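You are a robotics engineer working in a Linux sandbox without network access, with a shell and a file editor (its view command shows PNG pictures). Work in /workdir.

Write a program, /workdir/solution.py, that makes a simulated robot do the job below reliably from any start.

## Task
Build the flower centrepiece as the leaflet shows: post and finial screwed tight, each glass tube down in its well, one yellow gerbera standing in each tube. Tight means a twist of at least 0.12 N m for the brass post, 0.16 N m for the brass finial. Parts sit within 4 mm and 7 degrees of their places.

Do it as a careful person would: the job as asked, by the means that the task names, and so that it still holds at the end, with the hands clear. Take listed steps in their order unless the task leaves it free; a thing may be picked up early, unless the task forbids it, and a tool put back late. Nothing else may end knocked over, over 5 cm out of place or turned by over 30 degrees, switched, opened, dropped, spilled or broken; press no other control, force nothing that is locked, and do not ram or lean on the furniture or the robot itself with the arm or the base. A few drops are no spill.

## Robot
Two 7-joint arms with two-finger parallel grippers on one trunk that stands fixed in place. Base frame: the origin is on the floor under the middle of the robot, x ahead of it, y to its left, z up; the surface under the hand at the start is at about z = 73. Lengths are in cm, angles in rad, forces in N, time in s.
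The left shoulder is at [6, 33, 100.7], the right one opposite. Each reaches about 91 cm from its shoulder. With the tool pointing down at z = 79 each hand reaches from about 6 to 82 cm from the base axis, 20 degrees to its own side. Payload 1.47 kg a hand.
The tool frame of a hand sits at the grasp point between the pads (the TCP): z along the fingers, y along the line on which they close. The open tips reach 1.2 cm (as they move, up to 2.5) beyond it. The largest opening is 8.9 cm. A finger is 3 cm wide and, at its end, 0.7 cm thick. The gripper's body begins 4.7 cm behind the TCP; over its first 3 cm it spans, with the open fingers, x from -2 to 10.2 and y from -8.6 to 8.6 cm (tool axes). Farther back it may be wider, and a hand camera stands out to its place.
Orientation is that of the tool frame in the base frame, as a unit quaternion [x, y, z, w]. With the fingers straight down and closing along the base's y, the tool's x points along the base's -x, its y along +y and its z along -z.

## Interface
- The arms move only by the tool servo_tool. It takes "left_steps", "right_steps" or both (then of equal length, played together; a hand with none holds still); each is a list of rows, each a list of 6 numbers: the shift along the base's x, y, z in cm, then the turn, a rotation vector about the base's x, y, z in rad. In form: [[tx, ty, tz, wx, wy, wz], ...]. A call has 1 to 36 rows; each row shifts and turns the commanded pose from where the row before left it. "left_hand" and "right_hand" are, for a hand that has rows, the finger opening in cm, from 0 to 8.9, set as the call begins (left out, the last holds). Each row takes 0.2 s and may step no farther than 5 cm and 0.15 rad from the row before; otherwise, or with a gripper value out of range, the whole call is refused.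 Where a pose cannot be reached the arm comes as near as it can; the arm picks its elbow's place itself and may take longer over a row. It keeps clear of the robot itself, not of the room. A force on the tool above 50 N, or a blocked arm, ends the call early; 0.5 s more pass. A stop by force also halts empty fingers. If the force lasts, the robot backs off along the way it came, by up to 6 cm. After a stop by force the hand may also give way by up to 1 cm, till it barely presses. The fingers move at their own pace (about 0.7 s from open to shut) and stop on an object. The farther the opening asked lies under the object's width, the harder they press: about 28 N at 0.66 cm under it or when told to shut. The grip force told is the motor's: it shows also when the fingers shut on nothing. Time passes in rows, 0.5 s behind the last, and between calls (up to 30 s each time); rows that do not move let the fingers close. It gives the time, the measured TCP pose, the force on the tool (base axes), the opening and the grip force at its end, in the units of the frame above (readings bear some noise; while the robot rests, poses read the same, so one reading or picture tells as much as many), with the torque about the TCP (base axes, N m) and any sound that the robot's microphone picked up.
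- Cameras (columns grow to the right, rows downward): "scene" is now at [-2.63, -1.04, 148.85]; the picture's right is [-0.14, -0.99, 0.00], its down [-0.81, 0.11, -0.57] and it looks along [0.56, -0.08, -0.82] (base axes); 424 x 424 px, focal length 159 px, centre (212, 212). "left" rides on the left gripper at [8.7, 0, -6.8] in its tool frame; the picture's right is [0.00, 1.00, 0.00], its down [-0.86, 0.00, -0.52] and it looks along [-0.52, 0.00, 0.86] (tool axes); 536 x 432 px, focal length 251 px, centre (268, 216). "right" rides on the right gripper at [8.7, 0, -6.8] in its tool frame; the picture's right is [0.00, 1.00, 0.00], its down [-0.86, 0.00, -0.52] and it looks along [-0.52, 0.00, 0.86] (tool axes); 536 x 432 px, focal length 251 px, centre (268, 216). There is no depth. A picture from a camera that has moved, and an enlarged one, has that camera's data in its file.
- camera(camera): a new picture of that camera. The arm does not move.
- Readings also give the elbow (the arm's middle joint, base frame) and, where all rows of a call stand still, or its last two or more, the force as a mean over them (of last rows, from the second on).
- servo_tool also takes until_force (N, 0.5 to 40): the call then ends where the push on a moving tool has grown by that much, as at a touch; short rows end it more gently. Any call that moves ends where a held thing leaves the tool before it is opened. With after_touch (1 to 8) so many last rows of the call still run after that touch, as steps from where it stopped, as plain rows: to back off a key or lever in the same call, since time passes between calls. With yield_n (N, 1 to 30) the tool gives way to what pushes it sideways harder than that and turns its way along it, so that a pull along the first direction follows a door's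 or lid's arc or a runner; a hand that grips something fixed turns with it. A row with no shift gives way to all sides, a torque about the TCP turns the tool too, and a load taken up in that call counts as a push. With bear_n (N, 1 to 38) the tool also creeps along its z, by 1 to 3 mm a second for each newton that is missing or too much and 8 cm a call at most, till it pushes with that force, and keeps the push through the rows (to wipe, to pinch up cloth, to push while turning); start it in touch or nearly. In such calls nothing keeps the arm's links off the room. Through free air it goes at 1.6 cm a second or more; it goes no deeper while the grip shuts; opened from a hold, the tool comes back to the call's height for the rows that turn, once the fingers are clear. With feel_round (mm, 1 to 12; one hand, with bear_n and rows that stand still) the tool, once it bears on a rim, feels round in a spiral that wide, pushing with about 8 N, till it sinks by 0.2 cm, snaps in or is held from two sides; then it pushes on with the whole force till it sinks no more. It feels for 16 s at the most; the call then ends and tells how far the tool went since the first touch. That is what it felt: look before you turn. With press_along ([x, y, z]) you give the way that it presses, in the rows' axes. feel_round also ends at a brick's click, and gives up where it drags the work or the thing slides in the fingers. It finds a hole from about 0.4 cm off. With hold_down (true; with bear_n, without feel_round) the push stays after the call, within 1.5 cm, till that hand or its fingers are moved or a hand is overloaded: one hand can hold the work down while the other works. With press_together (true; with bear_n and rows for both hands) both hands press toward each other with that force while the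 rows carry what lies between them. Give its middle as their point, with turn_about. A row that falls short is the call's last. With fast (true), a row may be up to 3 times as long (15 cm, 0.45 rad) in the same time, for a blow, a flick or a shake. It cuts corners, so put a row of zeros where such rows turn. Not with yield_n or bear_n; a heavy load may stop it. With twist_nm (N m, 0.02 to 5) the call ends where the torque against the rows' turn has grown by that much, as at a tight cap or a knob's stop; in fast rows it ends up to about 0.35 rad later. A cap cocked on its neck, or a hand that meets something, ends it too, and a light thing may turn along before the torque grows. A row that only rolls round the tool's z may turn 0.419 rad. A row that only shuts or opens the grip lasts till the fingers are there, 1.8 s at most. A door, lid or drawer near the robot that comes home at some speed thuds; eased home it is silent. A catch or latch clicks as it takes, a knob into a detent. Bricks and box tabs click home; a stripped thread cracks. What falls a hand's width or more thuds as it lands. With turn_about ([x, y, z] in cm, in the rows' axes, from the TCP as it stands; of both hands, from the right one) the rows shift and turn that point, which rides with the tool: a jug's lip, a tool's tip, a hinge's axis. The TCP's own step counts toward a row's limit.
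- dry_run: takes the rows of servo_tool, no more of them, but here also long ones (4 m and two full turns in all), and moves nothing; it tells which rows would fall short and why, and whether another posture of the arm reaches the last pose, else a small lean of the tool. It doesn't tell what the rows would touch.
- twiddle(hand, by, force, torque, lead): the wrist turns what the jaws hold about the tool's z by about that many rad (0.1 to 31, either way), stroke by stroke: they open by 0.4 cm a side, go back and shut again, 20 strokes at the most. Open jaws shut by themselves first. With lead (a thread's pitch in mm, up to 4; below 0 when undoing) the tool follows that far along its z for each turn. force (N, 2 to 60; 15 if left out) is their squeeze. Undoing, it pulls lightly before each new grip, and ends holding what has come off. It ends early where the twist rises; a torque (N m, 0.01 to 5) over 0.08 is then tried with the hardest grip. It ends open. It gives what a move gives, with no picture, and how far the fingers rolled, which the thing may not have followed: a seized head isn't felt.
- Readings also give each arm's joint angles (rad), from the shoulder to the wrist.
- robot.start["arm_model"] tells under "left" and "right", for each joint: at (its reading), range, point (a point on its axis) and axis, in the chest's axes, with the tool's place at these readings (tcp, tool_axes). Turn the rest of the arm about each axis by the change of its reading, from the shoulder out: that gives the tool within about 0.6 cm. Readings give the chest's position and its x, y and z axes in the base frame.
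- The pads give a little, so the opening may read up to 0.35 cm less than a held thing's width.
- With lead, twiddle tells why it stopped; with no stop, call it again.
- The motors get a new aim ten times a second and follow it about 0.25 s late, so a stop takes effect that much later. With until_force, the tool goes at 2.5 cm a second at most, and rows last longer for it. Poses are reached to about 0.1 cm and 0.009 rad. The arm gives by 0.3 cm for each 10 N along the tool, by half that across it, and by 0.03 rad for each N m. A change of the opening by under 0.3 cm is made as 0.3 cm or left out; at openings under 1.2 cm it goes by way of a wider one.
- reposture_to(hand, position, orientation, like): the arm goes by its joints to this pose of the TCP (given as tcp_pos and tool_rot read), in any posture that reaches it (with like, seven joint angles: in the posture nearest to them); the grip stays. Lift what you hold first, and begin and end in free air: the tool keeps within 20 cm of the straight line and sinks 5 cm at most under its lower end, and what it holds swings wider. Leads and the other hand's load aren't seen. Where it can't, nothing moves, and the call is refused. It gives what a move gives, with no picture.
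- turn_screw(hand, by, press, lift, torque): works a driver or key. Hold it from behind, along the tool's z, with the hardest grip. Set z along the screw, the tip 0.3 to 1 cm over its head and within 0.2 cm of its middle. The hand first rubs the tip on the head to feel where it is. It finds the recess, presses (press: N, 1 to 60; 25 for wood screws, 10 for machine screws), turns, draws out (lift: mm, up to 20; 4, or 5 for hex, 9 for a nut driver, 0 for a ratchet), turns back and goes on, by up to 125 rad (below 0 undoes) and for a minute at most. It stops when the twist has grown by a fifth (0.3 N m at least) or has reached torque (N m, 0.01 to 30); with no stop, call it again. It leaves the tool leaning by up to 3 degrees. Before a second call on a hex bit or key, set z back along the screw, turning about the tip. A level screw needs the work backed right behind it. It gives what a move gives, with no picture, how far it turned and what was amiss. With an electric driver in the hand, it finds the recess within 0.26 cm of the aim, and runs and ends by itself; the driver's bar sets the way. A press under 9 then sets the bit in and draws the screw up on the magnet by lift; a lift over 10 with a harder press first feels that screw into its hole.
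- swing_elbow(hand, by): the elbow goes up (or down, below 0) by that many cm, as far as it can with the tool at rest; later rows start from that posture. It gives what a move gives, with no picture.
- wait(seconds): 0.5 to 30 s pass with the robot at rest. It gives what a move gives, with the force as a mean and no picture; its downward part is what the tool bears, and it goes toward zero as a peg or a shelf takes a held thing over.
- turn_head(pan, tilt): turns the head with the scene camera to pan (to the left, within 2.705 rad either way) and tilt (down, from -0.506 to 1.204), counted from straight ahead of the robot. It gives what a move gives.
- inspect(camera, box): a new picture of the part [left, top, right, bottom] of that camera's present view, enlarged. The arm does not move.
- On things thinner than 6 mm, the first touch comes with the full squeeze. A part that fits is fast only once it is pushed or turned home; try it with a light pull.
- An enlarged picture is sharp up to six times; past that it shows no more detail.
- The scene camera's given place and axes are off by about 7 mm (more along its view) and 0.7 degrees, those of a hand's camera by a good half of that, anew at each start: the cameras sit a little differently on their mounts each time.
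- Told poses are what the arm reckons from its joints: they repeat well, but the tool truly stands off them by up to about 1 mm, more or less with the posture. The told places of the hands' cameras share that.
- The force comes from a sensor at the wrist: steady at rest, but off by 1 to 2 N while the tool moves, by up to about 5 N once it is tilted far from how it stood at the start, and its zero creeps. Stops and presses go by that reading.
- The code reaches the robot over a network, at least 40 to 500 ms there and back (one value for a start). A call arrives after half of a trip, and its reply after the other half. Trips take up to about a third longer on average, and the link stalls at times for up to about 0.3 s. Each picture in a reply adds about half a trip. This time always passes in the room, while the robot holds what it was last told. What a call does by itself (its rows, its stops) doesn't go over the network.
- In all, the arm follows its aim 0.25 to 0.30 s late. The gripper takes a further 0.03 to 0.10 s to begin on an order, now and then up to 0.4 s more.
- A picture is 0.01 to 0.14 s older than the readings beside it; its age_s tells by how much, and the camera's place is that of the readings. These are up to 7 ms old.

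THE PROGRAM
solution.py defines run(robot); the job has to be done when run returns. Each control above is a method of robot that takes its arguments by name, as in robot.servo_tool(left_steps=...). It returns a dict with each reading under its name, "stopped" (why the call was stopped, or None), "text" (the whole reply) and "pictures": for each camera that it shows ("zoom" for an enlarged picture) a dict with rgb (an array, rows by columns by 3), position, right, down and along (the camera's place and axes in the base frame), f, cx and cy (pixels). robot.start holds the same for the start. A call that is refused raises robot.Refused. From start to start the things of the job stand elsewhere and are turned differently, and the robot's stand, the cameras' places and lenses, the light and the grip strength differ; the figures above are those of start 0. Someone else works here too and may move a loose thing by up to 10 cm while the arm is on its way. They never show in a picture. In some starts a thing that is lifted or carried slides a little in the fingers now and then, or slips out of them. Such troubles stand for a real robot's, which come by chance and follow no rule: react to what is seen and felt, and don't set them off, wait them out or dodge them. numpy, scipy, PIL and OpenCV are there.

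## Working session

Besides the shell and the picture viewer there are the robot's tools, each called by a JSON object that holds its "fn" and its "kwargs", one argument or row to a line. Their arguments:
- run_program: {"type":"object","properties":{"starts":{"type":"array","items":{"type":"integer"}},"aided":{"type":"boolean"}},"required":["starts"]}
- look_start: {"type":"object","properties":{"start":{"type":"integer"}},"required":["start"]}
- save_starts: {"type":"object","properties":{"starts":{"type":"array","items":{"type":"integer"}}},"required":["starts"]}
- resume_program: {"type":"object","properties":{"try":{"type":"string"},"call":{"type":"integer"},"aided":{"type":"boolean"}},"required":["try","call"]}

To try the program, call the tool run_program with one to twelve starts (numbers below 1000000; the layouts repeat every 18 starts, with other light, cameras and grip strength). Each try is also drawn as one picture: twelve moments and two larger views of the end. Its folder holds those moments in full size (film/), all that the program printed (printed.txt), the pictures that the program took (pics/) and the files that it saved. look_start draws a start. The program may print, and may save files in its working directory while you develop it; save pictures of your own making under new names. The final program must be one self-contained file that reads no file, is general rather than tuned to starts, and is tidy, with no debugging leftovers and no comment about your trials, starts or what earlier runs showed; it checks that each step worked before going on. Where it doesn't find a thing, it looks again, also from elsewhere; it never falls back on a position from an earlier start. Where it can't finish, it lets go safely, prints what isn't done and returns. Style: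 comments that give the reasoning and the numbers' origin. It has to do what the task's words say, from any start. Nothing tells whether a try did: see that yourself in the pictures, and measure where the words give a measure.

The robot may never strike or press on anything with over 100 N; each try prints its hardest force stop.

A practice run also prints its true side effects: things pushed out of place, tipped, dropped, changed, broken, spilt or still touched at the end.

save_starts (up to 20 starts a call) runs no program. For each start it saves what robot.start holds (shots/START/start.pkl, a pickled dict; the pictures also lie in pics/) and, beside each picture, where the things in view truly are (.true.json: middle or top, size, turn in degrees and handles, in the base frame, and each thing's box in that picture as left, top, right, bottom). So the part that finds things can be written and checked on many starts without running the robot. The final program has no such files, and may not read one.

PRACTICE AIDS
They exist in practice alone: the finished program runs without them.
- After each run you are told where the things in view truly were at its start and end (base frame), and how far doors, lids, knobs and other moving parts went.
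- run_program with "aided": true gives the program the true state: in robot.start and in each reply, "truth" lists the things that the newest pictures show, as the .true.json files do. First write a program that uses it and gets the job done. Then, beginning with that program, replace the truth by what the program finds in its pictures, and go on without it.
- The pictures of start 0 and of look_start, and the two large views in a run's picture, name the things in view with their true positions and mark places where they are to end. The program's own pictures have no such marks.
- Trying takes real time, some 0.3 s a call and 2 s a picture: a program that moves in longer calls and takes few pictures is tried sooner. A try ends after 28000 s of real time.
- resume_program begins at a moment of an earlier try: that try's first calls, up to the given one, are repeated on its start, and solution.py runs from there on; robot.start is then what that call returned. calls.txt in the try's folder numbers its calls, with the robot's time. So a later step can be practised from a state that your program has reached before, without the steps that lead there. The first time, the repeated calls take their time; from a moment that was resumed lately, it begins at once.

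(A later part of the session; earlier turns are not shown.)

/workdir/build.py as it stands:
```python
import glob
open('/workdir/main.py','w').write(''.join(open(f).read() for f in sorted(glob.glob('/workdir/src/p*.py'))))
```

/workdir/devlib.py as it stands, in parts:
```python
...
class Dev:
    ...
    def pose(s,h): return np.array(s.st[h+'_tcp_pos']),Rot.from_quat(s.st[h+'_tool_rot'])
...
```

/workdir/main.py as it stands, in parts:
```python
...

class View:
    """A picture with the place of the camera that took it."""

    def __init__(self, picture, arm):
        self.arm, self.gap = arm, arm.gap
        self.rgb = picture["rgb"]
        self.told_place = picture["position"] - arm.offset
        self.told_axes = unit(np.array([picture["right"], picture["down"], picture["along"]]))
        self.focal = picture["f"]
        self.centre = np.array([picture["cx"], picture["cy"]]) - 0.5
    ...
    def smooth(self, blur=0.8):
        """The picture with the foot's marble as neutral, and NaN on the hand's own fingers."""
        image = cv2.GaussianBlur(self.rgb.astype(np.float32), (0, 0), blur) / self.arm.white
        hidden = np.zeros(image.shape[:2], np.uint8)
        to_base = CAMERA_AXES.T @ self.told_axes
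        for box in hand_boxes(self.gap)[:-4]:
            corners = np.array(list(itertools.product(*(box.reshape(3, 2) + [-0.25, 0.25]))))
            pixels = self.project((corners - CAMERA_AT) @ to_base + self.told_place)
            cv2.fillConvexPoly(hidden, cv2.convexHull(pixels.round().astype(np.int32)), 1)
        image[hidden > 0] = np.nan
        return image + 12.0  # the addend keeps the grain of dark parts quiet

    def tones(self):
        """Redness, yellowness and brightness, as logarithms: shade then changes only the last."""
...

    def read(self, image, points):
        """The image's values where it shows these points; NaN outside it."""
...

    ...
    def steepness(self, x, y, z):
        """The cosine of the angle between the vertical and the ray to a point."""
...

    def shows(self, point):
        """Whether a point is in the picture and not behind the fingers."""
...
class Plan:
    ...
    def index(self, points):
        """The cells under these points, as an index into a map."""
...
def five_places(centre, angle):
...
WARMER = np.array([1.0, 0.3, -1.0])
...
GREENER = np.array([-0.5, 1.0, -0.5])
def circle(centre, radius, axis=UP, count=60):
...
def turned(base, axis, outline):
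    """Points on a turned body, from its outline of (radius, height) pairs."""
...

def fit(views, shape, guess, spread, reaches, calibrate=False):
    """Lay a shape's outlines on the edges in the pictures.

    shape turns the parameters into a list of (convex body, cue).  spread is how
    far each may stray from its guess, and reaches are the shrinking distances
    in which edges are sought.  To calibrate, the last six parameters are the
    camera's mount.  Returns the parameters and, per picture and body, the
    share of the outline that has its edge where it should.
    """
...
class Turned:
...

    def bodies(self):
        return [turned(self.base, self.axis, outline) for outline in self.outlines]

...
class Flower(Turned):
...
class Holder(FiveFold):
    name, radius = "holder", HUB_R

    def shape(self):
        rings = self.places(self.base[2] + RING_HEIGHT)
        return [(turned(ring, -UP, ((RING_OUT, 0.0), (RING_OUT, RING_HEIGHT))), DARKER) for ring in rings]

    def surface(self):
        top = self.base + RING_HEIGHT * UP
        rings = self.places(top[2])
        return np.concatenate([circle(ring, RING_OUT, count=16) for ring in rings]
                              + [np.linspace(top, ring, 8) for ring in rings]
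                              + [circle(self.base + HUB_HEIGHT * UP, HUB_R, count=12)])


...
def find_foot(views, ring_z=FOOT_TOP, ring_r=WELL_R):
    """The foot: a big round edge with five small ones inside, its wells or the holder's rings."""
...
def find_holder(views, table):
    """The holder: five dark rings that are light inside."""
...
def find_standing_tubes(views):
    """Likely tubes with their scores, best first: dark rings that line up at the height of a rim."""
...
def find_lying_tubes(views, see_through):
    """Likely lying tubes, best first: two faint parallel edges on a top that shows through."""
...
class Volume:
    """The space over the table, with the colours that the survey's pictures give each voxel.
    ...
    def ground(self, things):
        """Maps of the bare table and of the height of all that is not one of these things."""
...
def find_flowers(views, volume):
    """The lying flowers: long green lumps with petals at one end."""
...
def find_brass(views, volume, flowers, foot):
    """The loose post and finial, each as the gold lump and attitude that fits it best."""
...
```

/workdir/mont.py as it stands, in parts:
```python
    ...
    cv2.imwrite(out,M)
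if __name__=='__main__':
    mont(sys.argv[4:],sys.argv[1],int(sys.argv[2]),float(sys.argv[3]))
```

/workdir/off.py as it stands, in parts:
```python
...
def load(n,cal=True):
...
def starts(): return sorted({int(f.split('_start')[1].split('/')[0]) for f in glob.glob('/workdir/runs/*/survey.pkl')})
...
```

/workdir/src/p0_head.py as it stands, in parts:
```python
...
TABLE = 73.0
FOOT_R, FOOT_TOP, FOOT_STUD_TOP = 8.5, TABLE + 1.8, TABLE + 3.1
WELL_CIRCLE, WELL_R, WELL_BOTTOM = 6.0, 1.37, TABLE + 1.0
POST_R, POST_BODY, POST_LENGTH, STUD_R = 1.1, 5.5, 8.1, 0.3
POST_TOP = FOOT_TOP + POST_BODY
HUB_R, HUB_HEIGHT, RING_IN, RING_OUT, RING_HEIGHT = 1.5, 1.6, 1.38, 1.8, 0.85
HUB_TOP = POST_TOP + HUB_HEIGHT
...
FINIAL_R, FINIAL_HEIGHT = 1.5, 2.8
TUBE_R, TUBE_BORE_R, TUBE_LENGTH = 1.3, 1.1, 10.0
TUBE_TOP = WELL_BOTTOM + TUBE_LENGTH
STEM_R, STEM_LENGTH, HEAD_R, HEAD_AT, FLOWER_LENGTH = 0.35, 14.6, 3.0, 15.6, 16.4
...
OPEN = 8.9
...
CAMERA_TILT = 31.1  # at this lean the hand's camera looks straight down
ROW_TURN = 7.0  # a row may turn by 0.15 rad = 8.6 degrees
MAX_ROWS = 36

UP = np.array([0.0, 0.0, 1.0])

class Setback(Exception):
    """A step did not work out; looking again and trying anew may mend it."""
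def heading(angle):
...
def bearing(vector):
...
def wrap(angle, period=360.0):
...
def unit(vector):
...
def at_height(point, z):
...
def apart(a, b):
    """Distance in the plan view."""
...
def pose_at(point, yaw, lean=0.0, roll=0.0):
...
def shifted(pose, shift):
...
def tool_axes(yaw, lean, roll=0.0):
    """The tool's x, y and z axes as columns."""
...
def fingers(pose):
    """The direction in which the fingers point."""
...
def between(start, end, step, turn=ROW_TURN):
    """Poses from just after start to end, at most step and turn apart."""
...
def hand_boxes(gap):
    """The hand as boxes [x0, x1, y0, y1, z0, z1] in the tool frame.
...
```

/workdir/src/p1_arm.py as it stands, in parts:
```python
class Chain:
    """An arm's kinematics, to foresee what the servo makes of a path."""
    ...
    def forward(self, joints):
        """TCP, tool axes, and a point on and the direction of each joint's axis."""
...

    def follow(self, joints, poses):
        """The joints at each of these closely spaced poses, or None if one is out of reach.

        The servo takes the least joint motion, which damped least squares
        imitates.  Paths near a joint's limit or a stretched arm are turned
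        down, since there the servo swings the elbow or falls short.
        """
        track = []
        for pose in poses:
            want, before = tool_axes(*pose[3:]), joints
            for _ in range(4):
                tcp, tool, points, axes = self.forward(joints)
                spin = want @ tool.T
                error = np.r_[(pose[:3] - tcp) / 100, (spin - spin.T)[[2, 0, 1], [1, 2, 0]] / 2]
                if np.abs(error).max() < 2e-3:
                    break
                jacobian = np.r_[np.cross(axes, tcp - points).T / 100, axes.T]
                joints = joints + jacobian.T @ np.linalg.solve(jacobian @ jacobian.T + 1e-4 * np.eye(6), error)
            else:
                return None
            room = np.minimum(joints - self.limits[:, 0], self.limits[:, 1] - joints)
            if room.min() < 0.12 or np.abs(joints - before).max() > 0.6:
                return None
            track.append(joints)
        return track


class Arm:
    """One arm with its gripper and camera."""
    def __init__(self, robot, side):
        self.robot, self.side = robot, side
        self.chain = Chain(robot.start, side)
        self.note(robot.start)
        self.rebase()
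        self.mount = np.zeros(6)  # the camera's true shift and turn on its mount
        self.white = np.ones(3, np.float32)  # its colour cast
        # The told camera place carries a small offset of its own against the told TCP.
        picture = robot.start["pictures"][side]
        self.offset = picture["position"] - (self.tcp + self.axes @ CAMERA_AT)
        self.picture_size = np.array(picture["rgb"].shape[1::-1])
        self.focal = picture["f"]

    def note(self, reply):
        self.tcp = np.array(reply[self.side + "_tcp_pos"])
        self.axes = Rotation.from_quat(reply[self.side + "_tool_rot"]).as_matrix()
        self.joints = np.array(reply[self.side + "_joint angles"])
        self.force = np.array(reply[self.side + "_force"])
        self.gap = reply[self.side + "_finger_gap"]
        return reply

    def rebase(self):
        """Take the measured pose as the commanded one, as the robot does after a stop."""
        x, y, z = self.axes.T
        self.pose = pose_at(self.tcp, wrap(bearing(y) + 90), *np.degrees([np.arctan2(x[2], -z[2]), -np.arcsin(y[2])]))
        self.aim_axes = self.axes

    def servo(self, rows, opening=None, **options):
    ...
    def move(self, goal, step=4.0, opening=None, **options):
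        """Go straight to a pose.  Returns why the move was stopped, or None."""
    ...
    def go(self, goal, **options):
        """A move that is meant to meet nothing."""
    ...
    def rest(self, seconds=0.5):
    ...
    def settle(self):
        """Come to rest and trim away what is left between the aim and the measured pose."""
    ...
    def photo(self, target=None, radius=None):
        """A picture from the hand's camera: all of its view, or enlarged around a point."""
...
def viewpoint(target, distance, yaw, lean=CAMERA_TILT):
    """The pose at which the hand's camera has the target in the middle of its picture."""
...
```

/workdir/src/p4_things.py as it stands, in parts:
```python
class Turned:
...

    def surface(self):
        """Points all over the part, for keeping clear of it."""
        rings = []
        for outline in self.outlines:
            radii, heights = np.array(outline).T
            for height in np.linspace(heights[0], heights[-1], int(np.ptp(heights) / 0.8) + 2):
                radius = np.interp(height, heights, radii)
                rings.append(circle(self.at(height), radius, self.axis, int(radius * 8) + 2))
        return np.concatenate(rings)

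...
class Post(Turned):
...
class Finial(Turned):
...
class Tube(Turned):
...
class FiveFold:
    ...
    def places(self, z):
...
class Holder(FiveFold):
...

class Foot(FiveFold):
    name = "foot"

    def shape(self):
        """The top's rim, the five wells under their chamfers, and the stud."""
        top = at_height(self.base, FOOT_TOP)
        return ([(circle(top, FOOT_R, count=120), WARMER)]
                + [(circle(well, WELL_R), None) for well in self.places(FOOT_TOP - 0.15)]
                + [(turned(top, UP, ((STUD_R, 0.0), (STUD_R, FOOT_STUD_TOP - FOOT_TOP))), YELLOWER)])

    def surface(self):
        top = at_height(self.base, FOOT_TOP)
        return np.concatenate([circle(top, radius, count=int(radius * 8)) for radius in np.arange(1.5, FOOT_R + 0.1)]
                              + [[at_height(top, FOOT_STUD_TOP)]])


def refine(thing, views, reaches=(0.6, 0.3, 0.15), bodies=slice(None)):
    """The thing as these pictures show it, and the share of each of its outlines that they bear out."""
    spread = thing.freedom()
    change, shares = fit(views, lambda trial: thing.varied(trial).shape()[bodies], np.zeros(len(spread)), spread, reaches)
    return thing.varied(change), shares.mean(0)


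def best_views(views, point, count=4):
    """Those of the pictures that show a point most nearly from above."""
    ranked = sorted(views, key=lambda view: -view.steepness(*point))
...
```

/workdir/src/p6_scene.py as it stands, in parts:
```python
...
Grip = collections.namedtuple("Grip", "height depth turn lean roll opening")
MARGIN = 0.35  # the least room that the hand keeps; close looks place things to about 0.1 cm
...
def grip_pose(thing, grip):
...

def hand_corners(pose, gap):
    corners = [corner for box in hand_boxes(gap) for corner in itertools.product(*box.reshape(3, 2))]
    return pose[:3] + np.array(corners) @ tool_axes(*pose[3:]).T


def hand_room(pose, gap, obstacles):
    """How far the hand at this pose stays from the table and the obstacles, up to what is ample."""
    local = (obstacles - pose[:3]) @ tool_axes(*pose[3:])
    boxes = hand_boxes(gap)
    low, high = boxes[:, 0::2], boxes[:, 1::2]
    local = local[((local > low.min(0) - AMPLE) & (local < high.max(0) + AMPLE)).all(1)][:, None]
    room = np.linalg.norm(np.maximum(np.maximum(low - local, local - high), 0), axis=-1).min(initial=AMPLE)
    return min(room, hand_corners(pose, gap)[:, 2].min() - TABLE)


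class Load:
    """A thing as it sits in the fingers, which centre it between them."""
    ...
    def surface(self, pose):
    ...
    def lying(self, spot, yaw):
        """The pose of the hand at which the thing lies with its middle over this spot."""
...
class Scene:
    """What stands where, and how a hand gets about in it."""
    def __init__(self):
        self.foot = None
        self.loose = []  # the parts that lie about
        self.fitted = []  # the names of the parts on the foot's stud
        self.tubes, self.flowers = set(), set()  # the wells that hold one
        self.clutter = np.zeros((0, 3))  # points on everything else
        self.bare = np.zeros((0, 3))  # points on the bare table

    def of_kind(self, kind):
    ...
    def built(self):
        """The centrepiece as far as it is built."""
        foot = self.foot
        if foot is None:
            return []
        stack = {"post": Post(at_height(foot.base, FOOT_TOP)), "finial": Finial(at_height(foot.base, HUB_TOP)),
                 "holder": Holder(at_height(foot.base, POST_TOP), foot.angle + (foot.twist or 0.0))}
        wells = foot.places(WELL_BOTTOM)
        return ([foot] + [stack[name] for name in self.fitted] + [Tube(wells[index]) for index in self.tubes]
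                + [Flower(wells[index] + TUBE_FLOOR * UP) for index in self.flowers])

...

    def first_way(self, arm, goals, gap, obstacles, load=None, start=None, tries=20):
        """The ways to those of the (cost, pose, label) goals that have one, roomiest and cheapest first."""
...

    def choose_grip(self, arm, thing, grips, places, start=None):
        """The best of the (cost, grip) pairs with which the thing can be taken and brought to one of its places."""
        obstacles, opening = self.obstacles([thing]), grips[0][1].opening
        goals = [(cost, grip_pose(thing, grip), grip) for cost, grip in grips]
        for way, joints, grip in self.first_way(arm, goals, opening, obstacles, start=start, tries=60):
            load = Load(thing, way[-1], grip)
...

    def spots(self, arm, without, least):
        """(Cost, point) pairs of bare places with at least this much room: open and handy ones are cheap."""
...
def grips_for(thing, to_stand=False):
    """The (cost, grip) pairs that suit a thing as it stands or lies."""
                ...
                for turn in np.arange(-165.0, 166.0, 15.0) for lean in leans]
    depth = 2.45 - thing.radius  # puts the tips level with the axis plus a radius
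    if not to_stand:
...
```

```bash
cd /workdir; python3 - <<'E'
p='src/p6_scene.py'; s=open(p).read()
s=s.replace("first_way","ways")
s=s.replace('''    """How far the hand at this pose stays from the table and the obstacles, up to what is ample."""''','''    """How far the hand stays from the obstacles, and all but its finger tips from the table."""''')
s=s.replace("hand_corners(pose, gap)[:, 2].min() - TABLE)","hand_corners(pose, gap)[32:, 2].min() - TABLE)")
s=s.replace('''def hand_corners(pose, gap):
    corners = [corner for box in hand_boxes(gap) for corner in itertools.product(*box.reshape(3, 2))]
    return pose[:3] + np.array(corners) @ tool_axes(*pose[3:]).T
''','''def hand_corners(pose, gap):
    corners = hand_boxes(gap)[:, list(itertools.product((0, 1), (2, 3), (4, 5)))].reshape(-1, 3)
    return pose[:3] + corners @ tool_axes(*pose[3:]).T
''')
a=s.index("    depth = 2.45 - thing.radius  #")
s=s[:a]+'''    if to_stand:
        # The hand leans over the top end, so that it leans as far the other way once the thing stands.
        heights = (3.0, 2.2) if isinstance(thing, Post) else (6.5, 5.0)
        choices = [(cost + index / 5, height, turn, lean) for index, height in enumerate(heights)
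                   for cost, turn, lean in ((0.0, 180.0, 45.0), (0.1, 180.0, 55.0), (0.2, 180.0, 35.0), (0.5, 180.0, 65.0),
                                            (0.5, 0.0, -35.0), (0.6, 0.0, -25.0), (0.8, 0.0, -15.0))]
    else:
        middle = POST_BODY / 2 if isinstance(thing, Post) else thing.length / 2
        choices = [(abs(lean) / 60 + abs(shift) / 5, middle + shift + np.cos(np.radians(turn)) * lean / 30, turn, lean)
                   for turn in (0.0, 180.0) for lean in (0.0, 15.0, -15.0, 30.0, 45.0) for shift in (0.0, -1.2, 1.2)]
    grips = []
    for cost, height, turn, lean in choices:
        # As deep as leaves the tips' lower edge 0.25 cm above the table.
        cos, sin = np.cos(np.radians(lean)), abs(np.sin(np.radians(lean)))
        grips.append((cost, Grip(height, 2.45 - (thing.radius - 0.25 - 1.6 * sin) / cos, turn, lean, 0.0, opening)))
    return grips
'''
open(p,'w').write(s)
p='src/p0_head.py'; s=open(p).read()
s=s.replace("TUBE_R, TUBE_BORE_R, TUBE_LENGTH = 1.3, 1.1, 10.0","TUBE_R, TUBE_BORE_R, TUBE_LENGTH, TUBE_FLOOR = 1.3, 1.1, 10.0, 0.35")
s=s.replace("MAX_ROWS = 36\n","MAX_ROWS = 36\nLINK_R = 5.5  # half the thickness of the forearm and wrist\n")
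open(p,'w').write(s)
p='src/p1_arm.py'; s=open(p).read()
s=s.replace('''    def follow(self''','''    def links(self, joints):
        """Points along the middle of the forearm and the wrist."""
        _, tool, points, axes = self.forward(joints)
        wrist, flange = points[4], points[6]
        forearm = axes[4] * np.sign(axes[4] @ (wrist - points[3]))
        return np.r_[wrist - np.arange(0.0, 31.0, 5.0)[:, None] * forearm, flange - np.array([[4.0], [9.0]]) * tool[:, 2]]

    def follow(self''')
s=s.replace('''        self.note(robot.start)
        self.rebase()
''','''        self.shoulder = self.chain.points[0]
        self.note(robot.start)
        self.rebase()
''')
open(p,'w').write(s)
p='src/p4_things.py'; s=open(p).read()
a=s.index("class Foot(FiveFold)"); b=s.index("    def surface(self):",a)
s=s[:a]+'''class Foot(FiveFold):
    """The foot; once the holder is on, twist is how far its rings are turned from the wells."""

    name = "foot"

    def __init__(self, base, angle, twist=None):
        super().__init__(base, angle)
        self.twist = twist

    def holder(self):
        return Holder(at_height(self.base, POST_TOP), self.angle + self.twist)

    def shape(self):
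        """The top's rim, the five wells under their chamfers, and the rings over them."""
        return ([(circle(at_height(self.base, FOOT_TOP), FOOT_R, count=120), WARMER)]
                + [(circle(well, WELL_R), None) for well in self.places(FOOT_TOP - 0.15)]
                + ([] if self.twist is None else self.holder().shape()))

    def freedom(self):
        return super().freedom() + [4.0]

    def varied(self, change):
        return Foot(self.base + change[:3], self.angle + change[3], None if self.twist is None else self.twist + change[4])

'''+s[b:]
open(p,'w').write(s)
p='src/p6_scene.py'; s=open(p).read()
s=s.replace('''        stack = {"post": Post(at_height(foot.base, FOOT_TOP)), "finial": Finial(at_height(foot.base, HUB_TOP)),
                 "holder": Holder(at_height(foot.base, POST_TOP), foot.angle + (foot.twist or 0.0))}
        wells = foot.places(WELL_BOTTOM)
        return ([foot] + [stack[name] for name in self.fitted] + [Tube(wells[index]) for index in self.tubes]
''','''        stack = [Post(at_height(foot.base, FOOT_TOP)), foot.twist is not None and foot.holder(), Finial(at_height(foot.base, HUB_TOP))]
        wells = foot.places(WELL_BOTTOM)
        return ([foot] + stack[:self.stacked] + [Tube(wells[index]) for index in self.tubes]
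''')
s=s.replace("self.fitted = []  # the names of the parts on the foot's stud","self.stacked = 0  # how many of post, holder and finial are on the foot")
open(p,'w').write(s)
E
cat > mkscene.py <<'E'
from off import *
import warnings; warnings.simplefilter('ignore')
os.makedirs('scenes',exist_ok=True)
for n in ([int(a) for a in sys.argv[1:]] or starts()):
    V,T,A=load(n); S=[v for v in V if v.tag=='survey']
    F=find_foot(S); near=best_views(S,F.base); F=refine(F,near)[0]
    table=np.nanmedian(np.concatenate([v.read(v.tones(),circle(F.base,FOOT_R+2.5)) for v in near]),0)
    vol=Volume(S,table)
    H=find_holder(S,table); fl=find_flowers(S,vol); br=find_brass(S,vol,fl,F)
    tb=[Tube(np.array(t['centre'])-5*UP) if t['tilt']<45 else Tube(np.array(t['centre'])-5*heading(t['yaw']+90),heading(t['yaw']+90)) for t in T['glass']]
    ly=find_lying_tubes(S,vol.see_through)
    if any(not t.upright for t in tb):
        u=ly[0][0]; ax=u.axis*np.sign(u.axis@[1,1,0]); tb=[t for t in tb if t.upright]+[Tube(u.middle-5*ax,ax)]
    things=[H]+fl+list(br.values())+tb
    bare,h=vol.ground([F]+things)
    pickle.dump((F,things,vol.plan,bare,h),open(f'scenes/{n}.pkl','wb'))
    print(n,len(things),{t['foot_top_z'][0] for t in T['foot']})
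E
time python3 mkscene.py
```

```text
18 13 {73.0}
19 13 {73.0}
20 13 {73.0}
21 13 {73.0}
22 13 {73.0}
23 13 {73.0}
24 13 {73.0}
25 13 {73.0}
26 13 {73.0}
27 13 {73.0}
28 13 {73.0}
29 13 {73.0}
30 13 {73.0}
31 13 {73.0}
32 13 {73.0}
33 13 {73.0}
34 12 {73.0}
35 13 {73.0}
37 13 {73.0}
real	2m35.915s
user	2m43.944s
sys	0m4.940s
```

```bash
cd /workdir; cat > src/p7_worker.py <<'E'


HOME = {"left": (40.0, 39.6, 108.0), "right": (40.0, -39.6, 108.0)}  # high over the table's two ends
HOME_JOINTS = [0.0, -0.5, 0.0, 1.9, 0.0, 1.2, 0.0]  # elbow up, every joint far from its stops
SURVEY_X = (36.0, 53.0, 70.0)
SURVEY_Y = {"right": (-52.0, -33.0, -14.0), "left": (43.0, 24.0, 5.0)}
SURVEY_HEIGHT = 39.0  # keeps the finger tips above the leaflet


class Worker:
    """The two arms in the scene: getting about, looking, taking and setting down."""

    def __init__(self, robot):
        self.robot, self.scene = robot, Scene()
        self.left, self.right = Arm(robot, "left"), Arm(robot, "right")
        self.calibrated = False
        self.table = None  # its tones
        self.surveys = 0

    def home(self, arm):
        if apart(arm.pose, HOME[arm.side]) < 0.5 and arm.pose[2] > HOME[arm.side][2] - 0.5:
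            return
        arm.move(shifted(arm.pose, max(HOME[arm.side][2] - arm.pose[2], 0.0) * UP))
        arm.note(self.robot.reposture_to(hand=arm.side, position=list(HOME[arm.side]), like=HOME_JOINTS,
                                         orientation=list(Rotation.from_matrix(tool_axes(0, 0)).as_quat())))
        arm.rebase()

    def obstacles(self, arm, without=()):
        other = self.left if arm is self.right else self.right
        return np.concatenate([self.scene.obstacles(without), other.surface()])

    def travel(self, arm, goals, opening=None, without=(), legs=3):
        """Go to the best of the (cost, pose, label) goals, or with two legs to above it; returns its pose and label."""
        gap = arm.load.grip.opening if arm.load else opening or arm.gap
        for _ in range(2):
            for way, _, label in self.scene.ways(arm, goals, gap, self.obstacles(arm, without), arm.load):
                for leg, pose in enumerate(way[:legs]):
                    if np.abs(pose - arm.pose).max() > 0.01:
                        arm.go(pose, step=3.0 if arm.load else 4.0, opening=opening if leg else None)
                return way[-1], label
            self.home(arm)  # its posture may be what stands in the way
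        raise Setback(f"the {arm.side} hand finds no clear way")

    def look(self, arm, target, radius, leans=(CAMERA_TILT,), distance=22.0):
        """An enlarged picture of a point from above."""
        outward = bearing(target - arm.shoulder)
        goals = [(rank + abs(turn) / 90 + back / 5, viewpoint(target, distance + back, outward + turn, lean), None)
                 for rank, lean in enumerate((*leans, 42.0)) for turn in (0, -35, 35, -70, 70) for back in (0, 6)]
        self.travel(arm, goals, OPEN)
        return arm.photo(target, radius)

    def overview(self, arm):
        """Pictures of this hand's half of the table.  Each new survey takes them from other places."""
        shift = [0.0, -5.0, 4.0][self.surveys % 3]
        views = []
        for column, y in enumerate(SURVEY_Y[arm.side]):
            for x in SURVEY_X[::(-1) ** column]:
                pose = viewpoint(np.array([x - abs(shift) / 2, y + shift, TABLE]), SURVEY_HEIGHT, 0.0)
                if arm.chain.follow(arm.joints, between(arm.pose, pose, 3.0)):
                    arm.go(pose, opening=OPEN)
                    views.append(arm.photo())
        self.home(arm)
        return views

    def calibrate(self, arm, views, viewpoints, foot_known):
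        """Find how the camera sits on its mount: it must show the same foot from every side."""
        foot = self.scene.foot
        top = at_height(foot.base, FOOT_TOP)
        views = [view for view in views if view.arm is arm and view.steepness(*top) > 0.8 and view.shows(top)]
        for distance, yaw, lean in viewpoints:
            way = self.scene.way(arm, viewpoint(top, distance, yaw, lean), OPEN, self.obstacles(arm))
            if way:
                arm.go(way[0][-1])
                views.append(arm.photo(top, FOOT_R + 1.5))
        self.home(arm)
        # The mount is off by about 0.4 cm and 0.4 degrees.
        spread = np.r_[np.array(foot.freedom()) * (0.02 if foot_known else 1.0), [0.6] * 3, [0.012] * 3]
        values, shares = fit(views, lambda trial: foot.varied(trial).shape(), np.zeros(len(spread)), spread,
                             (1.6, 0.8, 0.4, 0.2, 0.15), calibrate=True)
        note("calibrate", arm.side, len(views), values.round(3), shares.mean(1).round(2))
        if len(views) < 2 or shares.mean(1).min() < 0.3:
            arm.mount = np.zeros(6)
            raise Setback(f"the {arm.side} camera's pictures of the foot do not agree")
        self.scene.foot = foot.varied(values)
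        marble = np.nanmedian(np.concatenate([view.read(view.smooth() - QUIET, circle(top, 3.2)) for view in views]), axis=0)
        arm.white = (arm.white * marble / marble.mean()).astype(np.float32)

    def survey(self):
        """Look over the whole table and note where everything is."""
        scene = self.scene
        views = self.overview(self.right) + self.overview(self.left)
        self.surveys += 1
        self.place_foot(views)
        if not self.calibrated:
            self.calibrate(self.right, views, ((40, 0, 31), (26, 0, 31), (27, 80, 0), (27, -80, 0), (27, 0, 0)), False)
            toward = bearing(scene.foot.base - self.left.shoulder)
            self.calibrate(self.left, views, ((38, toward, 40), (27, toward, 40), (28, toward + 30, 55), (26, toward - 40, 45),
                                              (27, toward, 15)), True)
            self.calibrated = True
            ring = circle(scene.foot.base, FOOT_R + 2.5)
            self.table = np.nanmedian(np.concatenate([view.read(view.tones(), ring) for view in best_views(views, scene.foot.base)]), axis=0)

        volume = Volume(views, self.table)
        flowers = find_flowers(views, volume)
        brass = find_brass(views, volume, flowers, scene.foot)
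        wanted = [brass.get("post"), scene.stacked < 2 and find_holder(views, self.table), brass.get("finial")][scene.stacked:]
        scene.loose = flowers + [thing for thing in wanted if thing]
        standing = [tube for tube, _ in find_standing_tubes(views) if self.is_free(tube)]
        missing = 5 - len(scene.tubes)
        self.map_clutter(volume, standing[:missing])
        for tube in standing[:missing + 2]:
            if len(scene.of_kind(Tube)) < missing:
                self.confirm(tube, views)
        if len(scene.of_kind(Tube)) < missing:
            for tube in [tube for tube, _ in find_lying_tubes(views, volume.see_through) if self.is_free(tube)][:missing + 2]:
                if len(scene.of_kind(Tube)) < missing:
                    self.confirm(tube, views)
        self.map_clutter(volume)
        note("survey", [(thing.name, thing.middle.round(1), thing.upright) for thing in scene.loose])

    def place_foot(self, views):
        """Find the foot in a survey's pictures, keeping the wells' numbers."""
        known = self.scene.foot
        foot = find_foot(views) if self.scene.stacked < 2 else find_foot(views, POST_TOP + RING_HEIGHT, RING_OUT)
        if foot is None and known is None:
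            raise Setback("the foot is not to be seen")
        if known is not None:
            foot = known if foot is None else Foot(foot.base, known.angle + wrap(foot.angle - known.angle, 72.0), known.twist)
            foot = refine(foot, best_views(views, foot.base))[0]
        self.scene.foot = foot

    def is_free(self, tube):
        """Whether no known thing takes up the place of this supposed tube."""
        points = np.concatenate([thing.surface() for thing in self.scene.loose + self.scene.built()])
        inside = np.linspace(tube.at(1.0), tube.at(TUBE_LENGTH - 1.0), 9)
        return KDTree(points).query(inside)[0].min() > 0.9 and not (tube.upright and apart(tube.base, self.scene.foot.base) < FOOT_R)

    def confirm(self, tube, views):
        """Take a supposed tube into the scene if a close look bears it out."""
        arm = self.left if tube.middle[1] > 15.0 else self.right
        try:
            view = self.look(arm, tube.at(TUBE_LENGTH) if tube.upright else tube.middle, 3.0 if tube.upright else 6.5)
        except Setback:
            return
        tube, shares = refine(tube, [view])
        note("confirm", tube.base.round(2), tube.upright, shares.round(2))
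        if shares.mean() > 0.5:
            self.scene.loose.append(tube)

    def map_clutter(self, volume, others=()):
        scene, plan = self.scene, volume.plan
        bare, heights = volume.ground(scene.loose + scene.built() + list(others))
        heights = ndimage.maximum_filter(heights, 2)
        points = np.dstack([plan.x, plan.y, TABLE + heights])[::3, ::3]
        scene.clutter = points[heights[::3, ::3] > 0]
        inner = ndimage.distance_transform_edt(ndimage.binary_closing(bare, iterations=2)) * plan.cell
        scene.bare = points[(inner[::3, ::3] > 3.5) & (heights[::3, ::3] == 0)]

    def see(self, thing, views):
        """Bring the scene up to date with the newest of these pictures of a loose thing."""
        found = refine(thing, views, (0.8, 0.4, 0.2, 0.12))[0]
        shares = refine(found, views[-1:], ())[1]
        note("see", thing.name, found.base.round(2), found.axis.round(3), getattr(found, "angle", ""), shares.round(2))
        if shares.mean() < 0.4:
            raise Setback(f"the {thing.name} is not where it was")
        self.scene.loose[self.scene.loose.index(thing)] = found
        return found

    def see_foot(self, arm):
        foot = self.scene.foot
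        view = arm.photo(at_height(foot.base, FOOT_TOP + 2.0), FOOT_R + 2.5)
        found, shares = refine(foot, [view], (0.8, 0.4, 0.2, 0.12))
        note("foot", found.base.round(2), round(found.angle, 1), found.twist, shares.round(2))
        if shares[0] < 0.3 or shares.mean() < 0.25:
            raise Setback("the foot is not where it was")
        self.scene.foot = found
        return view

    def take(self, arm, thing, places, to_stand=False):
        """Take a thing so that it can be brought to one of its places.  Returns False if no grip allows that."""
        scene = self.scene
        target, radius = thing.sight()
        views = [self.look(arm, target, radius, (CAMERA_TILT,) if thing.upright else (13.0, CAMERA_TILT))]
        thing = self.see(thing, views)
        for _ in range(2):
            grip = scene.choose_grip(arm, thing, grips_for(thing, to_stand), places, self.obstacles(arm, [thing]))
            if grip:
                break
            self.home(arm)
        else:
            return False
        note("grip", thing.name, np.round(grip, 2))

        # Look once more from just above it: it may have been moved while the hand came.
        pose, _ = self.travel(arm, [(0.0, grip_pose(thing, grip), None)], grip.opening, [thing], legs=2)
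        rise = max(4.0, thing.surface()[:, 2].max() + 1.5 - hand_corners(pose, grip.opening)[:, 2].min())
        arm.go(shifted(pose, rise * UP), opening=grip.opening)
        thing = self.see(thing, views + [arm.photo(target, radius)])
        pose = arm.unwrapped(grip_pose(thing, grip))
        arm.go(shifted(pose, (rise - 1.0) * UP))
        arm.go(shifted(pose, 0.6 * UP), until_force=6.0)
        arm.settle()
        arm.go(pose, until_force=6.0)
        gap = arm.grip(0.0)
        note("gripped", gap, arm.tcp - pose[:3], arm.force)
        if not -0.45 < gap - 2 * thing.radius < 0.2:
            arm.grip(grip.opening)
            raise Setback(f"the fingers did not close on the {thing.name}")
        scene.loose.remove(thing)
        arm.load = Load(thing, arm.measured(), grip)
        return True

    def let_go(self, arm):
        """Open the fingers; returns the thing as it was left."""
        thing, opening = arm.load.at(arm.measured()), arm.load.grip.opening
        arm.load = None
        arm.grip(opening)
        return thing

    def set_down(self, arm, goals):
        """Lower the load on the table at the best of these goals, till it touches."""
        pose, _ = self.travel(arm, goals, legs=2)
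        arm.go(shifted(pose, 3.0 * UP))
        stopped = arm.move(shifted(pose, -0.8 * UP), step=0.4, until_force=3.0)
        note("set down", stopped, arm.tcp - pose[:3], arm.force)
        arm.check_load()
        thing = arm.load.at(pose)
        self.let_go(arm)
        self.scene.loose.append(thing)
        arm.go(shifted(arm.pose, 6.0 * UP), step=2.0)
        return thing

    def standing_places(self, arm, load):
        return [(cost + abs(yaw) / 300, load.standing(spot, yaw), None)
                for cost, spot in self.scene.spots(arm, load.thing, 4.0) for yaw in np.arange(-160.0, 161.0, 20.0)]

    def lying_places(self, arm, load):
        """Places where a thing would lie with its top end toward the robot, for a leaning hand to take it."""
        goals = []
        for cost, spot in self.scene.spots(arm, load.thing, load.thing.length / 2 + 1.5):
            for turn in (-70.0, 70.0, -35.0, 35.0, 0.0):
                yaw = bearing(spot - arm.shoulder) + turn + (180.0 if load.axis[0] > 0 else 0.0)
                goals.append((cost, load.lying(spot, yaw), None))
        return goals

    def shift(self, arm, thing, places, to_stand=False):
        """Move a thing to another place on the table; returns it there, or None if it can't be taken."""
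        if not self.take(arm, thing, lambda load: places(arm, load), to_stand):
            return None
        return self.set_down(arm, places(arm, arm.load))

    def nearest(self, kind, point):
        things = self.scene.of_kind(kind)
        if not things:
            raise Setback(f"no loose {kind.name} is to be seen")
        return min(things, key=lambda thing: np.linalg.norm(thing.middle - point))

    def fetch(self, arm, thing, places):
        """Take a part for one of its places, first standing it up or clearing the room round it if need be."""
        kind, laid = type(thing), False
        for _ in range(6):
            thing = self.nearest(kind, thing.middle)
            if thing.upright or kind is Flower:
                if self.take(arm, thing, places):
                    return
            else:
                moved = self.shift(arm, thing, self.standing_places, to_stand=True)
                if moved is None and not laid:
                    moved = self.shift(arm, self.nearest(kind, thing.middle), self.lying_places)
                    laid = moved is not None
                if moved is not None:
                    thing = moved
                    continue
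            thing = self.nearest(kind, thing.middle)
            others = [tube for tube in self.scene.of_kind(Tube) if tube.upright and tube is not thing and apart(tube.middle, thing.middle) < 14.0]
            if not any(self.shift(arm, tube, self.standing_places) for tube in sorted(others, key=lambda tube: apart(tube.middle, thing.middle))):
                break
        raise Setback(f"there is no room to take the {kind.name}")
E
cat > src/p8_job.py <<'E'


# The task's least twists with a third on top, since the wrist's reading is a little off.
POST_TWIST, FINIAL_TWIST = 0.16, 0.21
PITCH = 1.0  # mm; both threads
# How far a part slides onto its stud before the thread begins.
POST_SLIDE, FINIAL_SLIDE = 0.9, 0.4
ATTEMPTS = 5


class Job(Worker):
    """The leaflet's steps."""

    def upright_places(self, load, base):
        return [(abs(yaw) / 200, load.standing(base, yaw), None) for yaw in np.arange(-120.0, 121.0, 15.0)]

    def seat(self, place, mouth):
        """Lower the load into its place, a function of the scene.  It begins to enter when its base is at the mouth's height."""
        arm = self.right
        _, label = self.travel(arm, place(arm.load), legs=2)
        self.see_foot(arm)
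        pose = min((arm.unwrapped(pose) for _, pose, _ in place(arm.load)), key=lambda pose: abs(pose[3] - arm.pose[3]))
        depth = mouth - arm.load.at(pose).base[2]
        arm.go(shifted(pose, (depth + 1.2) * UP), step=2.0)
        arm.settle()
        stopped = arm.move(shifted(pose, -0.6 * UP), step=0.4, until_force=4.0)
        arm.rest()
        note("seat", bool(stopped), (arm.tcp - pose[:3]).round(2), arm.force)
        arm.check_load()
        for _ in range(2):
            if arm.tcp[2] - pose[2] < 0.25:
                break
            reply = arm.servo([[0] * 6] * 3, bear_n=6.0, feel_round=4.0, press_along=[0.0, 0.0, -1.0])
            arm.rebase()
            note("feel", reply["stopped"], (arm.tcp - pose[:3]).round(2), arm.force)
            arm.check_load()
            if arm.tcp[2] - pose[2] >= 0.25:
                arm.move(shifted(arm.pose, (pose[2] - arm.pose[2] - 0.6) * UP), step=0.4, until_force=4.0)
                note("seat", (arm.tcp - pose[:3]).round(2), arm.force)
        if arm.tcp[2] - pose[2] > 0.3:
            raise Setback(f"the {arm.load.thing.name} does not go into its place")
        self.let_go(arm)
        arm.go(shifted(arm.pose, 6.0 * UP))

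    def put_on(self, kind, base_z, mouth):
        def place(load):
            return self.upright_places(load, at_height(self.scene.foot.base, base_z))

        self.fetch(self.right, self.nearest(kind, self.scene.foot.base), place)
        self.seat(place, mouth)
        self.scene.stacked += 1

    def put_post(self):
        self.put_on(Post, FOOT_STUD_TOP - POST_SLIDE, FOOT_STUD_TOP)

    def put_finial(self):
        self.put_on(Finial, FOOT_TOP + POST_LENGTH - FINIAL_SLIDE, FOOT_TOP + POST_LENGTH)

    def put_holder(self):
        def place(load):
            foot = self.scene.foot
            aligned = foot.angle - load.thing.angle + load.taken_at[3]
            return [(abs(wrap(yaw)) / 200, load.standing(at_height(foot.base, POST_TOP), yaw), None) for yaw in aligned + 72.0 * np.arange(5)]

        self.fetch(self.right, self.nearest(Holder, self.scene.foot.base), place)
        self.seat(place, FOOT_TOP + POST_LENGTH)
        self.scene.foot.twist = 0.0
        self.scene.stacked += 1

    def come_onto(self, kind, base_z):
        """Bring the open fingers down round the top part of the stack."""
        arm, scene = self.right, self.scene
        grip = grips_for(kind(np.zeros(3)))[0][1]

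        def pose(yaw):
            return grip_pose(kind(at_height(scene.foot.base, base_z)), grip._replace(turn=yaw))

        scene.stacked -= 1  # the part itself is no obstacle
        try:
            goal, _ = self.travel(arm, [(abs(yaw) / 100, pose(yaw), None) for yaw in (0.0, 30.0, -30.0, 60.0, -60.0)], grip.opening, legs=2)
        finally:
            scene.stacked += 1
        self.see_foot(arm)
        goal = arm.unwrapped(pose(goal[3]))
        arm.go(shifted(goal, 5.5 * UP), opening=grip.opening)
        arm.go(shifted(goal, 0.5 * UP), until_force=6.0)
        arm.settle()
        arm.go(goal, until_force=6.0)
        return grip

    def tighten(self, kind, base_z, twist):
        arm = self.right
        grip = self.come_onto(kind, base_z)
        for _ in range(5):
            reply = arm.note(self.robot.twiddle(hand=arm.side, by=31.0, force=20.0, torque=twist, lead=PITCH))
            arm.rebase()
            note("twiddle", reply["stopped"], reply.get("fingers rolled"), arm.pose.round(2))
            if reply["stopped"]:
                break
        arm.grip(grip.opening)
        arm.go(shifted(arm.pose, 6.0 * UP))
        if "torque asked" not in (reply["stopped"] or ""):
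            raise Setback(f"the {kind.name} did not come tight")

    def tighten_post(self):
        self.tighten(Post, FOOT_STUD_TOP - POST_SLIDE, POST_TWIST)

    def tighten_finial(self):
        self.tighten(Finial, FOOT_TOP + POST_LENGTH - FINIAL_SLIDE, FINIAL_TWIST)

    def put_tube(self):
        scene = self.scene
        well = min(set(range(5)) - scene.tubes)

        def place(load):
            # Rings and wells differ by a degree or so: aim between them.
            foot = scene.foot
            return self.upright_places(load, five_places(at_height(foot.base, WELL_BOTTOM), foot.angle + foot.twist)[well])

        tubes = scene.of_kind(Tube)
        self.fetch(self.right, self.nearest(Tube, scene.foot.base) if not tubes else min(tubes, key=lambda tube: (not tube.upright, apart(tube.base, scene.foot.base))), place)
        self.seat(place, POST_TOP + RING_HEIGHT)
        scene.tubes.add(well)

    def watch(self):
        """Put the right camera where it sees the left hand's work from the side."""
        target = at_height(self.scene.foot.base, TUBE_TOP + 8.0)
        goals = [(abs(yaw + 125) / 40 + abs(lean + 20) / 30, viewpoint(target, 34.0, yaw, lean), None)
                 for yaw in (-125.0, -110.0, -140.0, -95.0) for lean in (-20.0, -10.0, 0.0)]
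        if not any(np.abs(self.right.unwrapped(pose) - self.right.pose).max() < 2.0 for _, pose, _ in goals):
            self.home(self.left)
            self.travel(self.right, goals, OPEN)

    def flower_places(self, load, wells):
        """Poses with the stem as deep in a tube as the fingers allow."""
        goals, obstacles = [], self.obstacles(self.left)
        for rank, well in enumerate(wells):
            floor = self.scene.foot.places(WELL_BOTTOM + TUBE_FLOOR)[well]
            for yaw in np.arange(-95.0, 16.0, 10.0):
                pose = load.standing(floor, yaw)
                pose = shifted(pose, max(TUBE_TOP + 0.42 - hand_corners(pose, 0.0)[:16, 2].min(), 0.0) * UP)
                if all(hand_room(shifted(pose, -back * fingers(pose)), load.grip.opening, obstacles) > MARGIN for back in (3.0, 6.5)):
                    goals.append((3.0 * rank + abs(yaw + 40) / 60, pose, well))
        return goals

    def see_stem(self):
        """Measure how the flower sits in the left hand, from the side."""
        load, pose = self.left.load, self.left.measured()
        axes = tool_axes(*pose[3:])

        def held(change):
            axis = Rotation.from_rotvec([0.0, change[2], 0.0]).apply(load.axis)
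            return load.base + load.grip.height * (load.axis - axis) + [change[0], 0.0, change[1]], axis

        def shape(change):
            base, axis = held(change)
            return Flower(pose[:3] + axes @ base, axes @ axis).shape(load.grip.height - 3.0)

        view = self.right.photo(load.at(pose).at(5.0), 8.0)
        change, shares = fit([view], shape, np.zeros(3), [1.0, 0.6, 0.15], (2.0, 1.0, 0.5, 0.25, 0.15))
        note("stem", change.round(3), shares.round(2))
        if shares.mean() < 0.45:
            raise Setback("the stem is not to be seen under the left hand")
        load.base, load.axis = held(change)

    def put_flower(self):
        arm, scene = self.left, self.scene
        self.watch()
        self.see_foot(self.right)
        # The farthest tube comes first, so that the hand never reaches past a standing flower.
        wells = sorted(scene.tubes - scene.flowers, key=lambda well: -apart(scene.foot.places(0.0)[well], arm.shoulder))
        self.fetch(arm, self.nearest(Flower, arm.shoulder), lambda load: self.flower_places(load, wells[:1]))
        goal, well = self.travel(arm, self.flower_places(arm.load, wells), legs=2)
        arm.settle()
        self.see_stem()
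        pose = min((arm.unwrapped(pose) for _, pose, _ in self.flower_places(arm.load, [well])), key=lambda pose: abs(pose[3] - goal[3]))
        above = TUBE_TOP + 1.5 - arm.load.at(pose).base[2]
        arm.go(pose_at(at_height(pose, arm.pose[2]), *pose[3:]))
        arm.go(shifted(pose, above * UP), step=2.0)
        arm.settle()
        stopped = arm.move(pose, step=0.5, until_force=4.0)
        note("plant", stopped, (arm.tcp - pose[:3]).round(2), pose.round(1), arm.force)
        arm.check_load()
        if arm.tcp[2] - pose[2] > 1.5:
            raise Setback("the stem does not go into its tube")
        self.let_go(arm)
        arm.go(shifted(arm.pose, -6.5 * fingers(arm.pose)), step=1.0)
        arm.go(shifted(arm.pose, 10.0 * UP))
        scene.flowers.add(well)

    def recover(self):
        """Put back what the hands hold and clear them away."""
        for arm in (self.left, self.right):
            arm.rest()
            arm.rebase()
            if arm.load and arm.holds():
                self.set_down(arm, [(0.0, arm.load.taken_at, None)])
            arm.load = None
            self.home(arm)

    def build(self):
        steps = [("post on the foot", self.put_post), ("post tight", self.tighten_post), ("holder on the post", self.put_holder),
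                 ("finial on the post", self.put_finial), ("finial tight", self.tighten_finial)]
        steps += [(f"tube {number}", self.put_tube) for number in range(1, 6)]
        steps += [(f"flower {number}", self.put_flower) for number in range(1, 6)]
        failures, current = 0, False
        while steps and failures < ATTEMPTS:
            try:
                if not current:
                    self.recover()
                    self.survey()
                    current = True
                note("STEP", steps[0][0])
                steps[0][1]()
                steps.pop(0)
                failures = 0
            except Setback as setback:
                print(f"{steps[0][0]}: {setback}")
                failures, current = failures + 1, False
        self.recover()
        print("Not done: " + ", ".join(name for name, _ in steps) if steps else "The centrepiece is built.")


def note(*words):
    pass


def run(robot):
    Job(robot).build()
E
python3 - <<'E'
p='src/p1_arm.py'; s=open(p).read()
s=s.replace('''    def rebase(self):
        """Take the measured pose as the commanded one, as the robot does after a stop."""
        x, y, z = self.axes.T
        self.pose = pose_at(self.tcp, wrap(bearing(y) + 90), *np.degrees([np.arctan2(x[2], -z[2]), -np.arcsin(y[2])]))
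        self.aim_axes = self.axes
''','''    def measured(self):
        x, y, z = self.axes.T
        return pose_at(self.tcp, wrap(bearing(y) + 90), *np.degrees([np.arctan2(x[2], -z[2]), -np.arcsin(y[2])]))

    def rebase(self):
        """Take the measured pose as the commanded one, as the robot does after a stop."""
        self.pose, self.aim_axes = self.measured(), self.axes

    def unwrapped(self, pose):
        """The same pose, with its yaw written within half a turn of the present one."""
        return np.r_[pose[:3], self.pose[3] + wrap(pose[3] - self.pose[3]), pose[4:]]

    def surface(self):
        """Points on the hand and the forearm, for the other arm to keep clear of."""
        ball = np.r_[np.eye(3), -np.eye(3), unit(np.array(list(itertools.product((-1.0, 1.0), repeat=3))))]
        links = self.chain.links(self.joints)[:, None] + (LINK_R + 1.5) * ball
        hand = hand_corners(self.pose, self.gap)[:, None] + 1.5 * ball[:6]
        return np.r_[links.reshape(-1, 3), hand.reshape(-1, 3)]

    def holds(self):
        return self.gap > 2 * self.load.thing.radius - 0.5

    def check_load(self):
        if not self.holds():
            raise Setback(f"the {self.load.thing.name} slipped out of the fingers")
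''')
s=s.replace('''        self.shoulder = self.chain.points[0]
''','''        self.shoulder = self.chain.points[0]
        self.load = None
''')
open(p,'w').write(s)
p='src/p6_scene.py'; s=open(p).read()
a=s.index("def hand_corners"); b=s.index("def hand_room"); hc=s[a:b]; s=s[:a]+s[b:]
s=s.replace("def choose_grip(self, arm, thing, grips, places, start=None):","def choose_grip(self, arm, thing, grips, places, obstacles):")
s=s.replace("obstacles, opening = self.obstacles([thing]), grips[0][1].opening","opening = grips[0][1].opening")
s=s.replace("obstacles, start=start, tries=60)","obstacles, tries=60)")
open(p,'w').write(s)
p='src/p0_head.py'; s=open(p).read()
s+="\n\n"+hc.rstrip()+"\n"
open(p,'w').write(s)
p='src/p2_view.py'; s=open(p).read()
s=s.replace("        return image + 12.0  # the addend keeps the grain of dark parts quiet","        return image + QUIET")
s=s.replace("\nclass View:","\nQUIET = 12.0  # added to all colours, this keeps the grain of dark parts small in their ratios\n\n\nclass View:",1)
open(p,'w').write(s)
p='src/p4_things.py'; s=open(p).read()
s=s.replace('''    def bodies(self):''','''    def sight(self):
        """The middle and the radius of what a close look should show."""
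        return self.middle, self.length / 2 + 1.5

    def bodies(self):''')
s=s.replace('''    def freedom(self):
        return [1.0, 1.0, 0.4,''','''    def sight(self):
        return (self.at(TUBE_LENGTH), 3.0) if self.upright else super().sight()

    def freedom(self):
        return [1.0, 1.0, 0.4,''')
s=s.replace('''    def shape(self):
        """The stem, and its end once more: that short edge alone tells the place along it."""
        return [(self.bodies()[0], GREENER), (turned(self.base, self.axis, ((STEM_R, 0.0), (STEM_R, 1.0))), GREENER)]
''','''    def shape(self, length=STEM_LENGTH):
        """The stem, and its end once more: that short edge alone tells the place along it."""
        return [(turned(self.base, self.axis, ((STEM_R, 0.0), (STEM_R, end))), GREENER) for end in (length, 1.0)]
''')
s=s.replace('''    name, radius = "holder", HUB_R
''','''    name, radius = "holder", HUB_R

    def at(self, height):
        return self.base + height * UP

    def sight(self):
        return self.base, WELL_CIRCLE + RING_OUT + 1.0
''')
open(p,'w').write(s)
p='src/p7_worker.py'; s=open(p).read()
s=s.replace("self.look(arm, tube.at(TUBE_LENGTH) if tube.upright else tube.middle, 3.0 if tube.upright else 6.5)","self.look(arm, *tube.sight())")
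open(p,'w').write(s)
E
cat > fake.py <<'E'
"""Offline kinematic rehearsal of the job with the surveyed scenes."""
from off import *
import main, copy, warnings; warnings.simplefilter('ignore')
ST=pickle.load(open('shots/0/start.pkl','rb'))
def ik(chain,q,pos,R):
    for _ in range(200):
        tcp,tool,pts,ax=chain.forward(q); e=np.r_[(pos-tcp)/100,Rotation.from_matrix(R@tool.T).as_rotvec()]
        if abs(e).max()<2e-4: break
        J=np.r_[np.cross(ax,tcp-pts).T/100,ax.T]; d=J.T@np.linalg.solve(J@J.T+1e-4*np.eye(6),e); q=q+d*min(1,.2/abs(d).max())
    return q
class FR:
    def __init__(s):
        s.start=ST; s.st={k:v for k,v in ST.items() if k.startswith(('left_','right_'))}; s.ch={h:Chain(ST,h) for h in('left','right')}; s.n=0
    def set(s,h,pos,R,q):
        s.st[h+'_tcp_pos']=pos; s.st[h+'_tool_rot']=Rotation.from_matrix(R).as_quat(); s.st[h+'_joint angles']=q
    def rep(s,**k): s.n+=1; return dict(s.st,**{'stopped':None,**k})
    def servo_tool(s,**k):
        for h in('left','right'):
            if h+'_steps' in k:
                pos=np.array(s.st[h+'_tcp_pos']); R=Rotation.from_quat(s.st[h+'_tool_rot']).as_matrix(); q=np.array(s.st[h+'_joint angles'])
                for r in k[h+'_steps']:
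                    assert np.linalg.norm(r[:3])<=5 and np.linalg.norm(r[3:])<=.15,r
                    pos=pos+r[:3]; R=Rotation.from_rotvec(r[3:]).as_matrix()@R; q=ik(s.ch[h],q,pos,R)
                s.set(h,pos,R,q)
                if h+'_hand' in k: s.st[h+'_finger_gap']=k[h+'_hand'] or s.width
        return s.rep()
    def wait(s,**k): return s.rep()
    def twiddle(s,**k): return s.rep(stopped='torque asked')
    def reposture_to(s,hand,position,orientation,like):
        R=Rotation.from_quat(orientation).as_matrix(); s.set(hand,np.array(position),R,ik(s.ch[hand],np.array(like),np.array(position),R)); return s.rep()
class FJ(Job):
    def __init__(s,n):
        super().__init__(FR()); s.n=n
        for a in(s.left,s.right): a.photo=lambda *a,**k:None
    def survey(s):
        if s.surveys: raise SystemExit
        s.surveys=1
        F,things,plan,bare,h=pickle.load(open(f'scenes/{s.n}.pkl','rb')); s.scene.foot=F; s.scene.loose=things
        class V: pass
        V.plan=plan; V.ground=lambda t:(bare,h); s.map_clutter(V)
    def see(s,t,v): s.robot.width=2*t.radius; return t
    def see_foot(s,a): pass
    def see_stem(s): pass
def note(*w):
    if w[0]=='grip': out.append('%s(%.1f,%d,%d,%d)'%(w[1][:2],w[2][0],*w[2][2:5]))
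    if w[0]=='plant': out.append('>%d'%w[3][3])
    if w[0]=='set down': out.append('v')
main.note=note
if __name__=='__main__':
  for n in ([int(a) for a in sys.argv[1:]] or starts()[:18]):
    out=[]; t=time.time(); j=FJ(n)
    try: j.build()
    except SystemExit: pass
    print(n,' '.join(out),'t=%.0f calls=%d'%(time.time()-t,j.robot.n),flush=True)
E
timeout 550 python3 fake.py 18 19 20 21
```

```text
flower 2: there is no room to take the flower
18 po(3.0,180,45,0) v po(3.0,0,0,0) ho(1.1,0,0,0) fi(1.1,0,0,0) tu(7.6,0,0,0) tu(7.6,0,0,0) tu(7.6,0,0,0) tu(7.6,0,0,0) tu(7.6,-30,0,0) fl(11.9,0,-18,12) >-25 t=3 calls=203
flower 1: there is no room to take the flower
19 po(3.0,0,45,0) v po(2.2,0,-25,0) v po(3.0,0,0,0) ho(1.1,0,0,0) fi(1.1,-15,0,0) tu(7.6,0,0,0) tu(7.6,0,0,0) tu(7.6,0,0,0) tu(7.6,0,0,0) tu(5.0,180,0,0) v tu(6.5,180,45,0) v tu(7.6,0,0,0) t=3 calls=240
The centrepiece is built.
20 po(2.8,0,0,0) v po(3.0,180,45,0) v po(3.0,0,0,0) ho(1.1,0,0,0) fi(1.1,75,0,0) tu(7.6,0,0,0) tu(7.6,0,0,0) tu(7.6,-45,0,0) tu(7.6,0,0,0) tu(7.6,0,0,0) fl(11.9,0,-18,0) >-35 fl(11.9,0,-18,0) >-45 fl(12.1,0,-9,0) >-35 fl(12.1,0,-9,0) >-45 fl(12.3,0,0,12) >-35 t=5 calls=303
The centrepiece is built.
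21 po(3.0,180,55,0) v po(3.0,0,0,0) ho(1.1,0,0,0) fi(1.1,0,0,0) tu(7.6,0,0,0) tu(7.6,0,0,0) tu(7.6,0,0,0) tu(7.6,0,0,0) tu(7.6,0,0,0) fl(11.9,0,-18,0) >-35 fl(11.9,0,-18,0) >-35 fl(12.1,0,-9,0) >-25 fl(11.9,0,-18,0) >-35 fl(12.3,0,0,-12) >-55 t=4 calls=281
```

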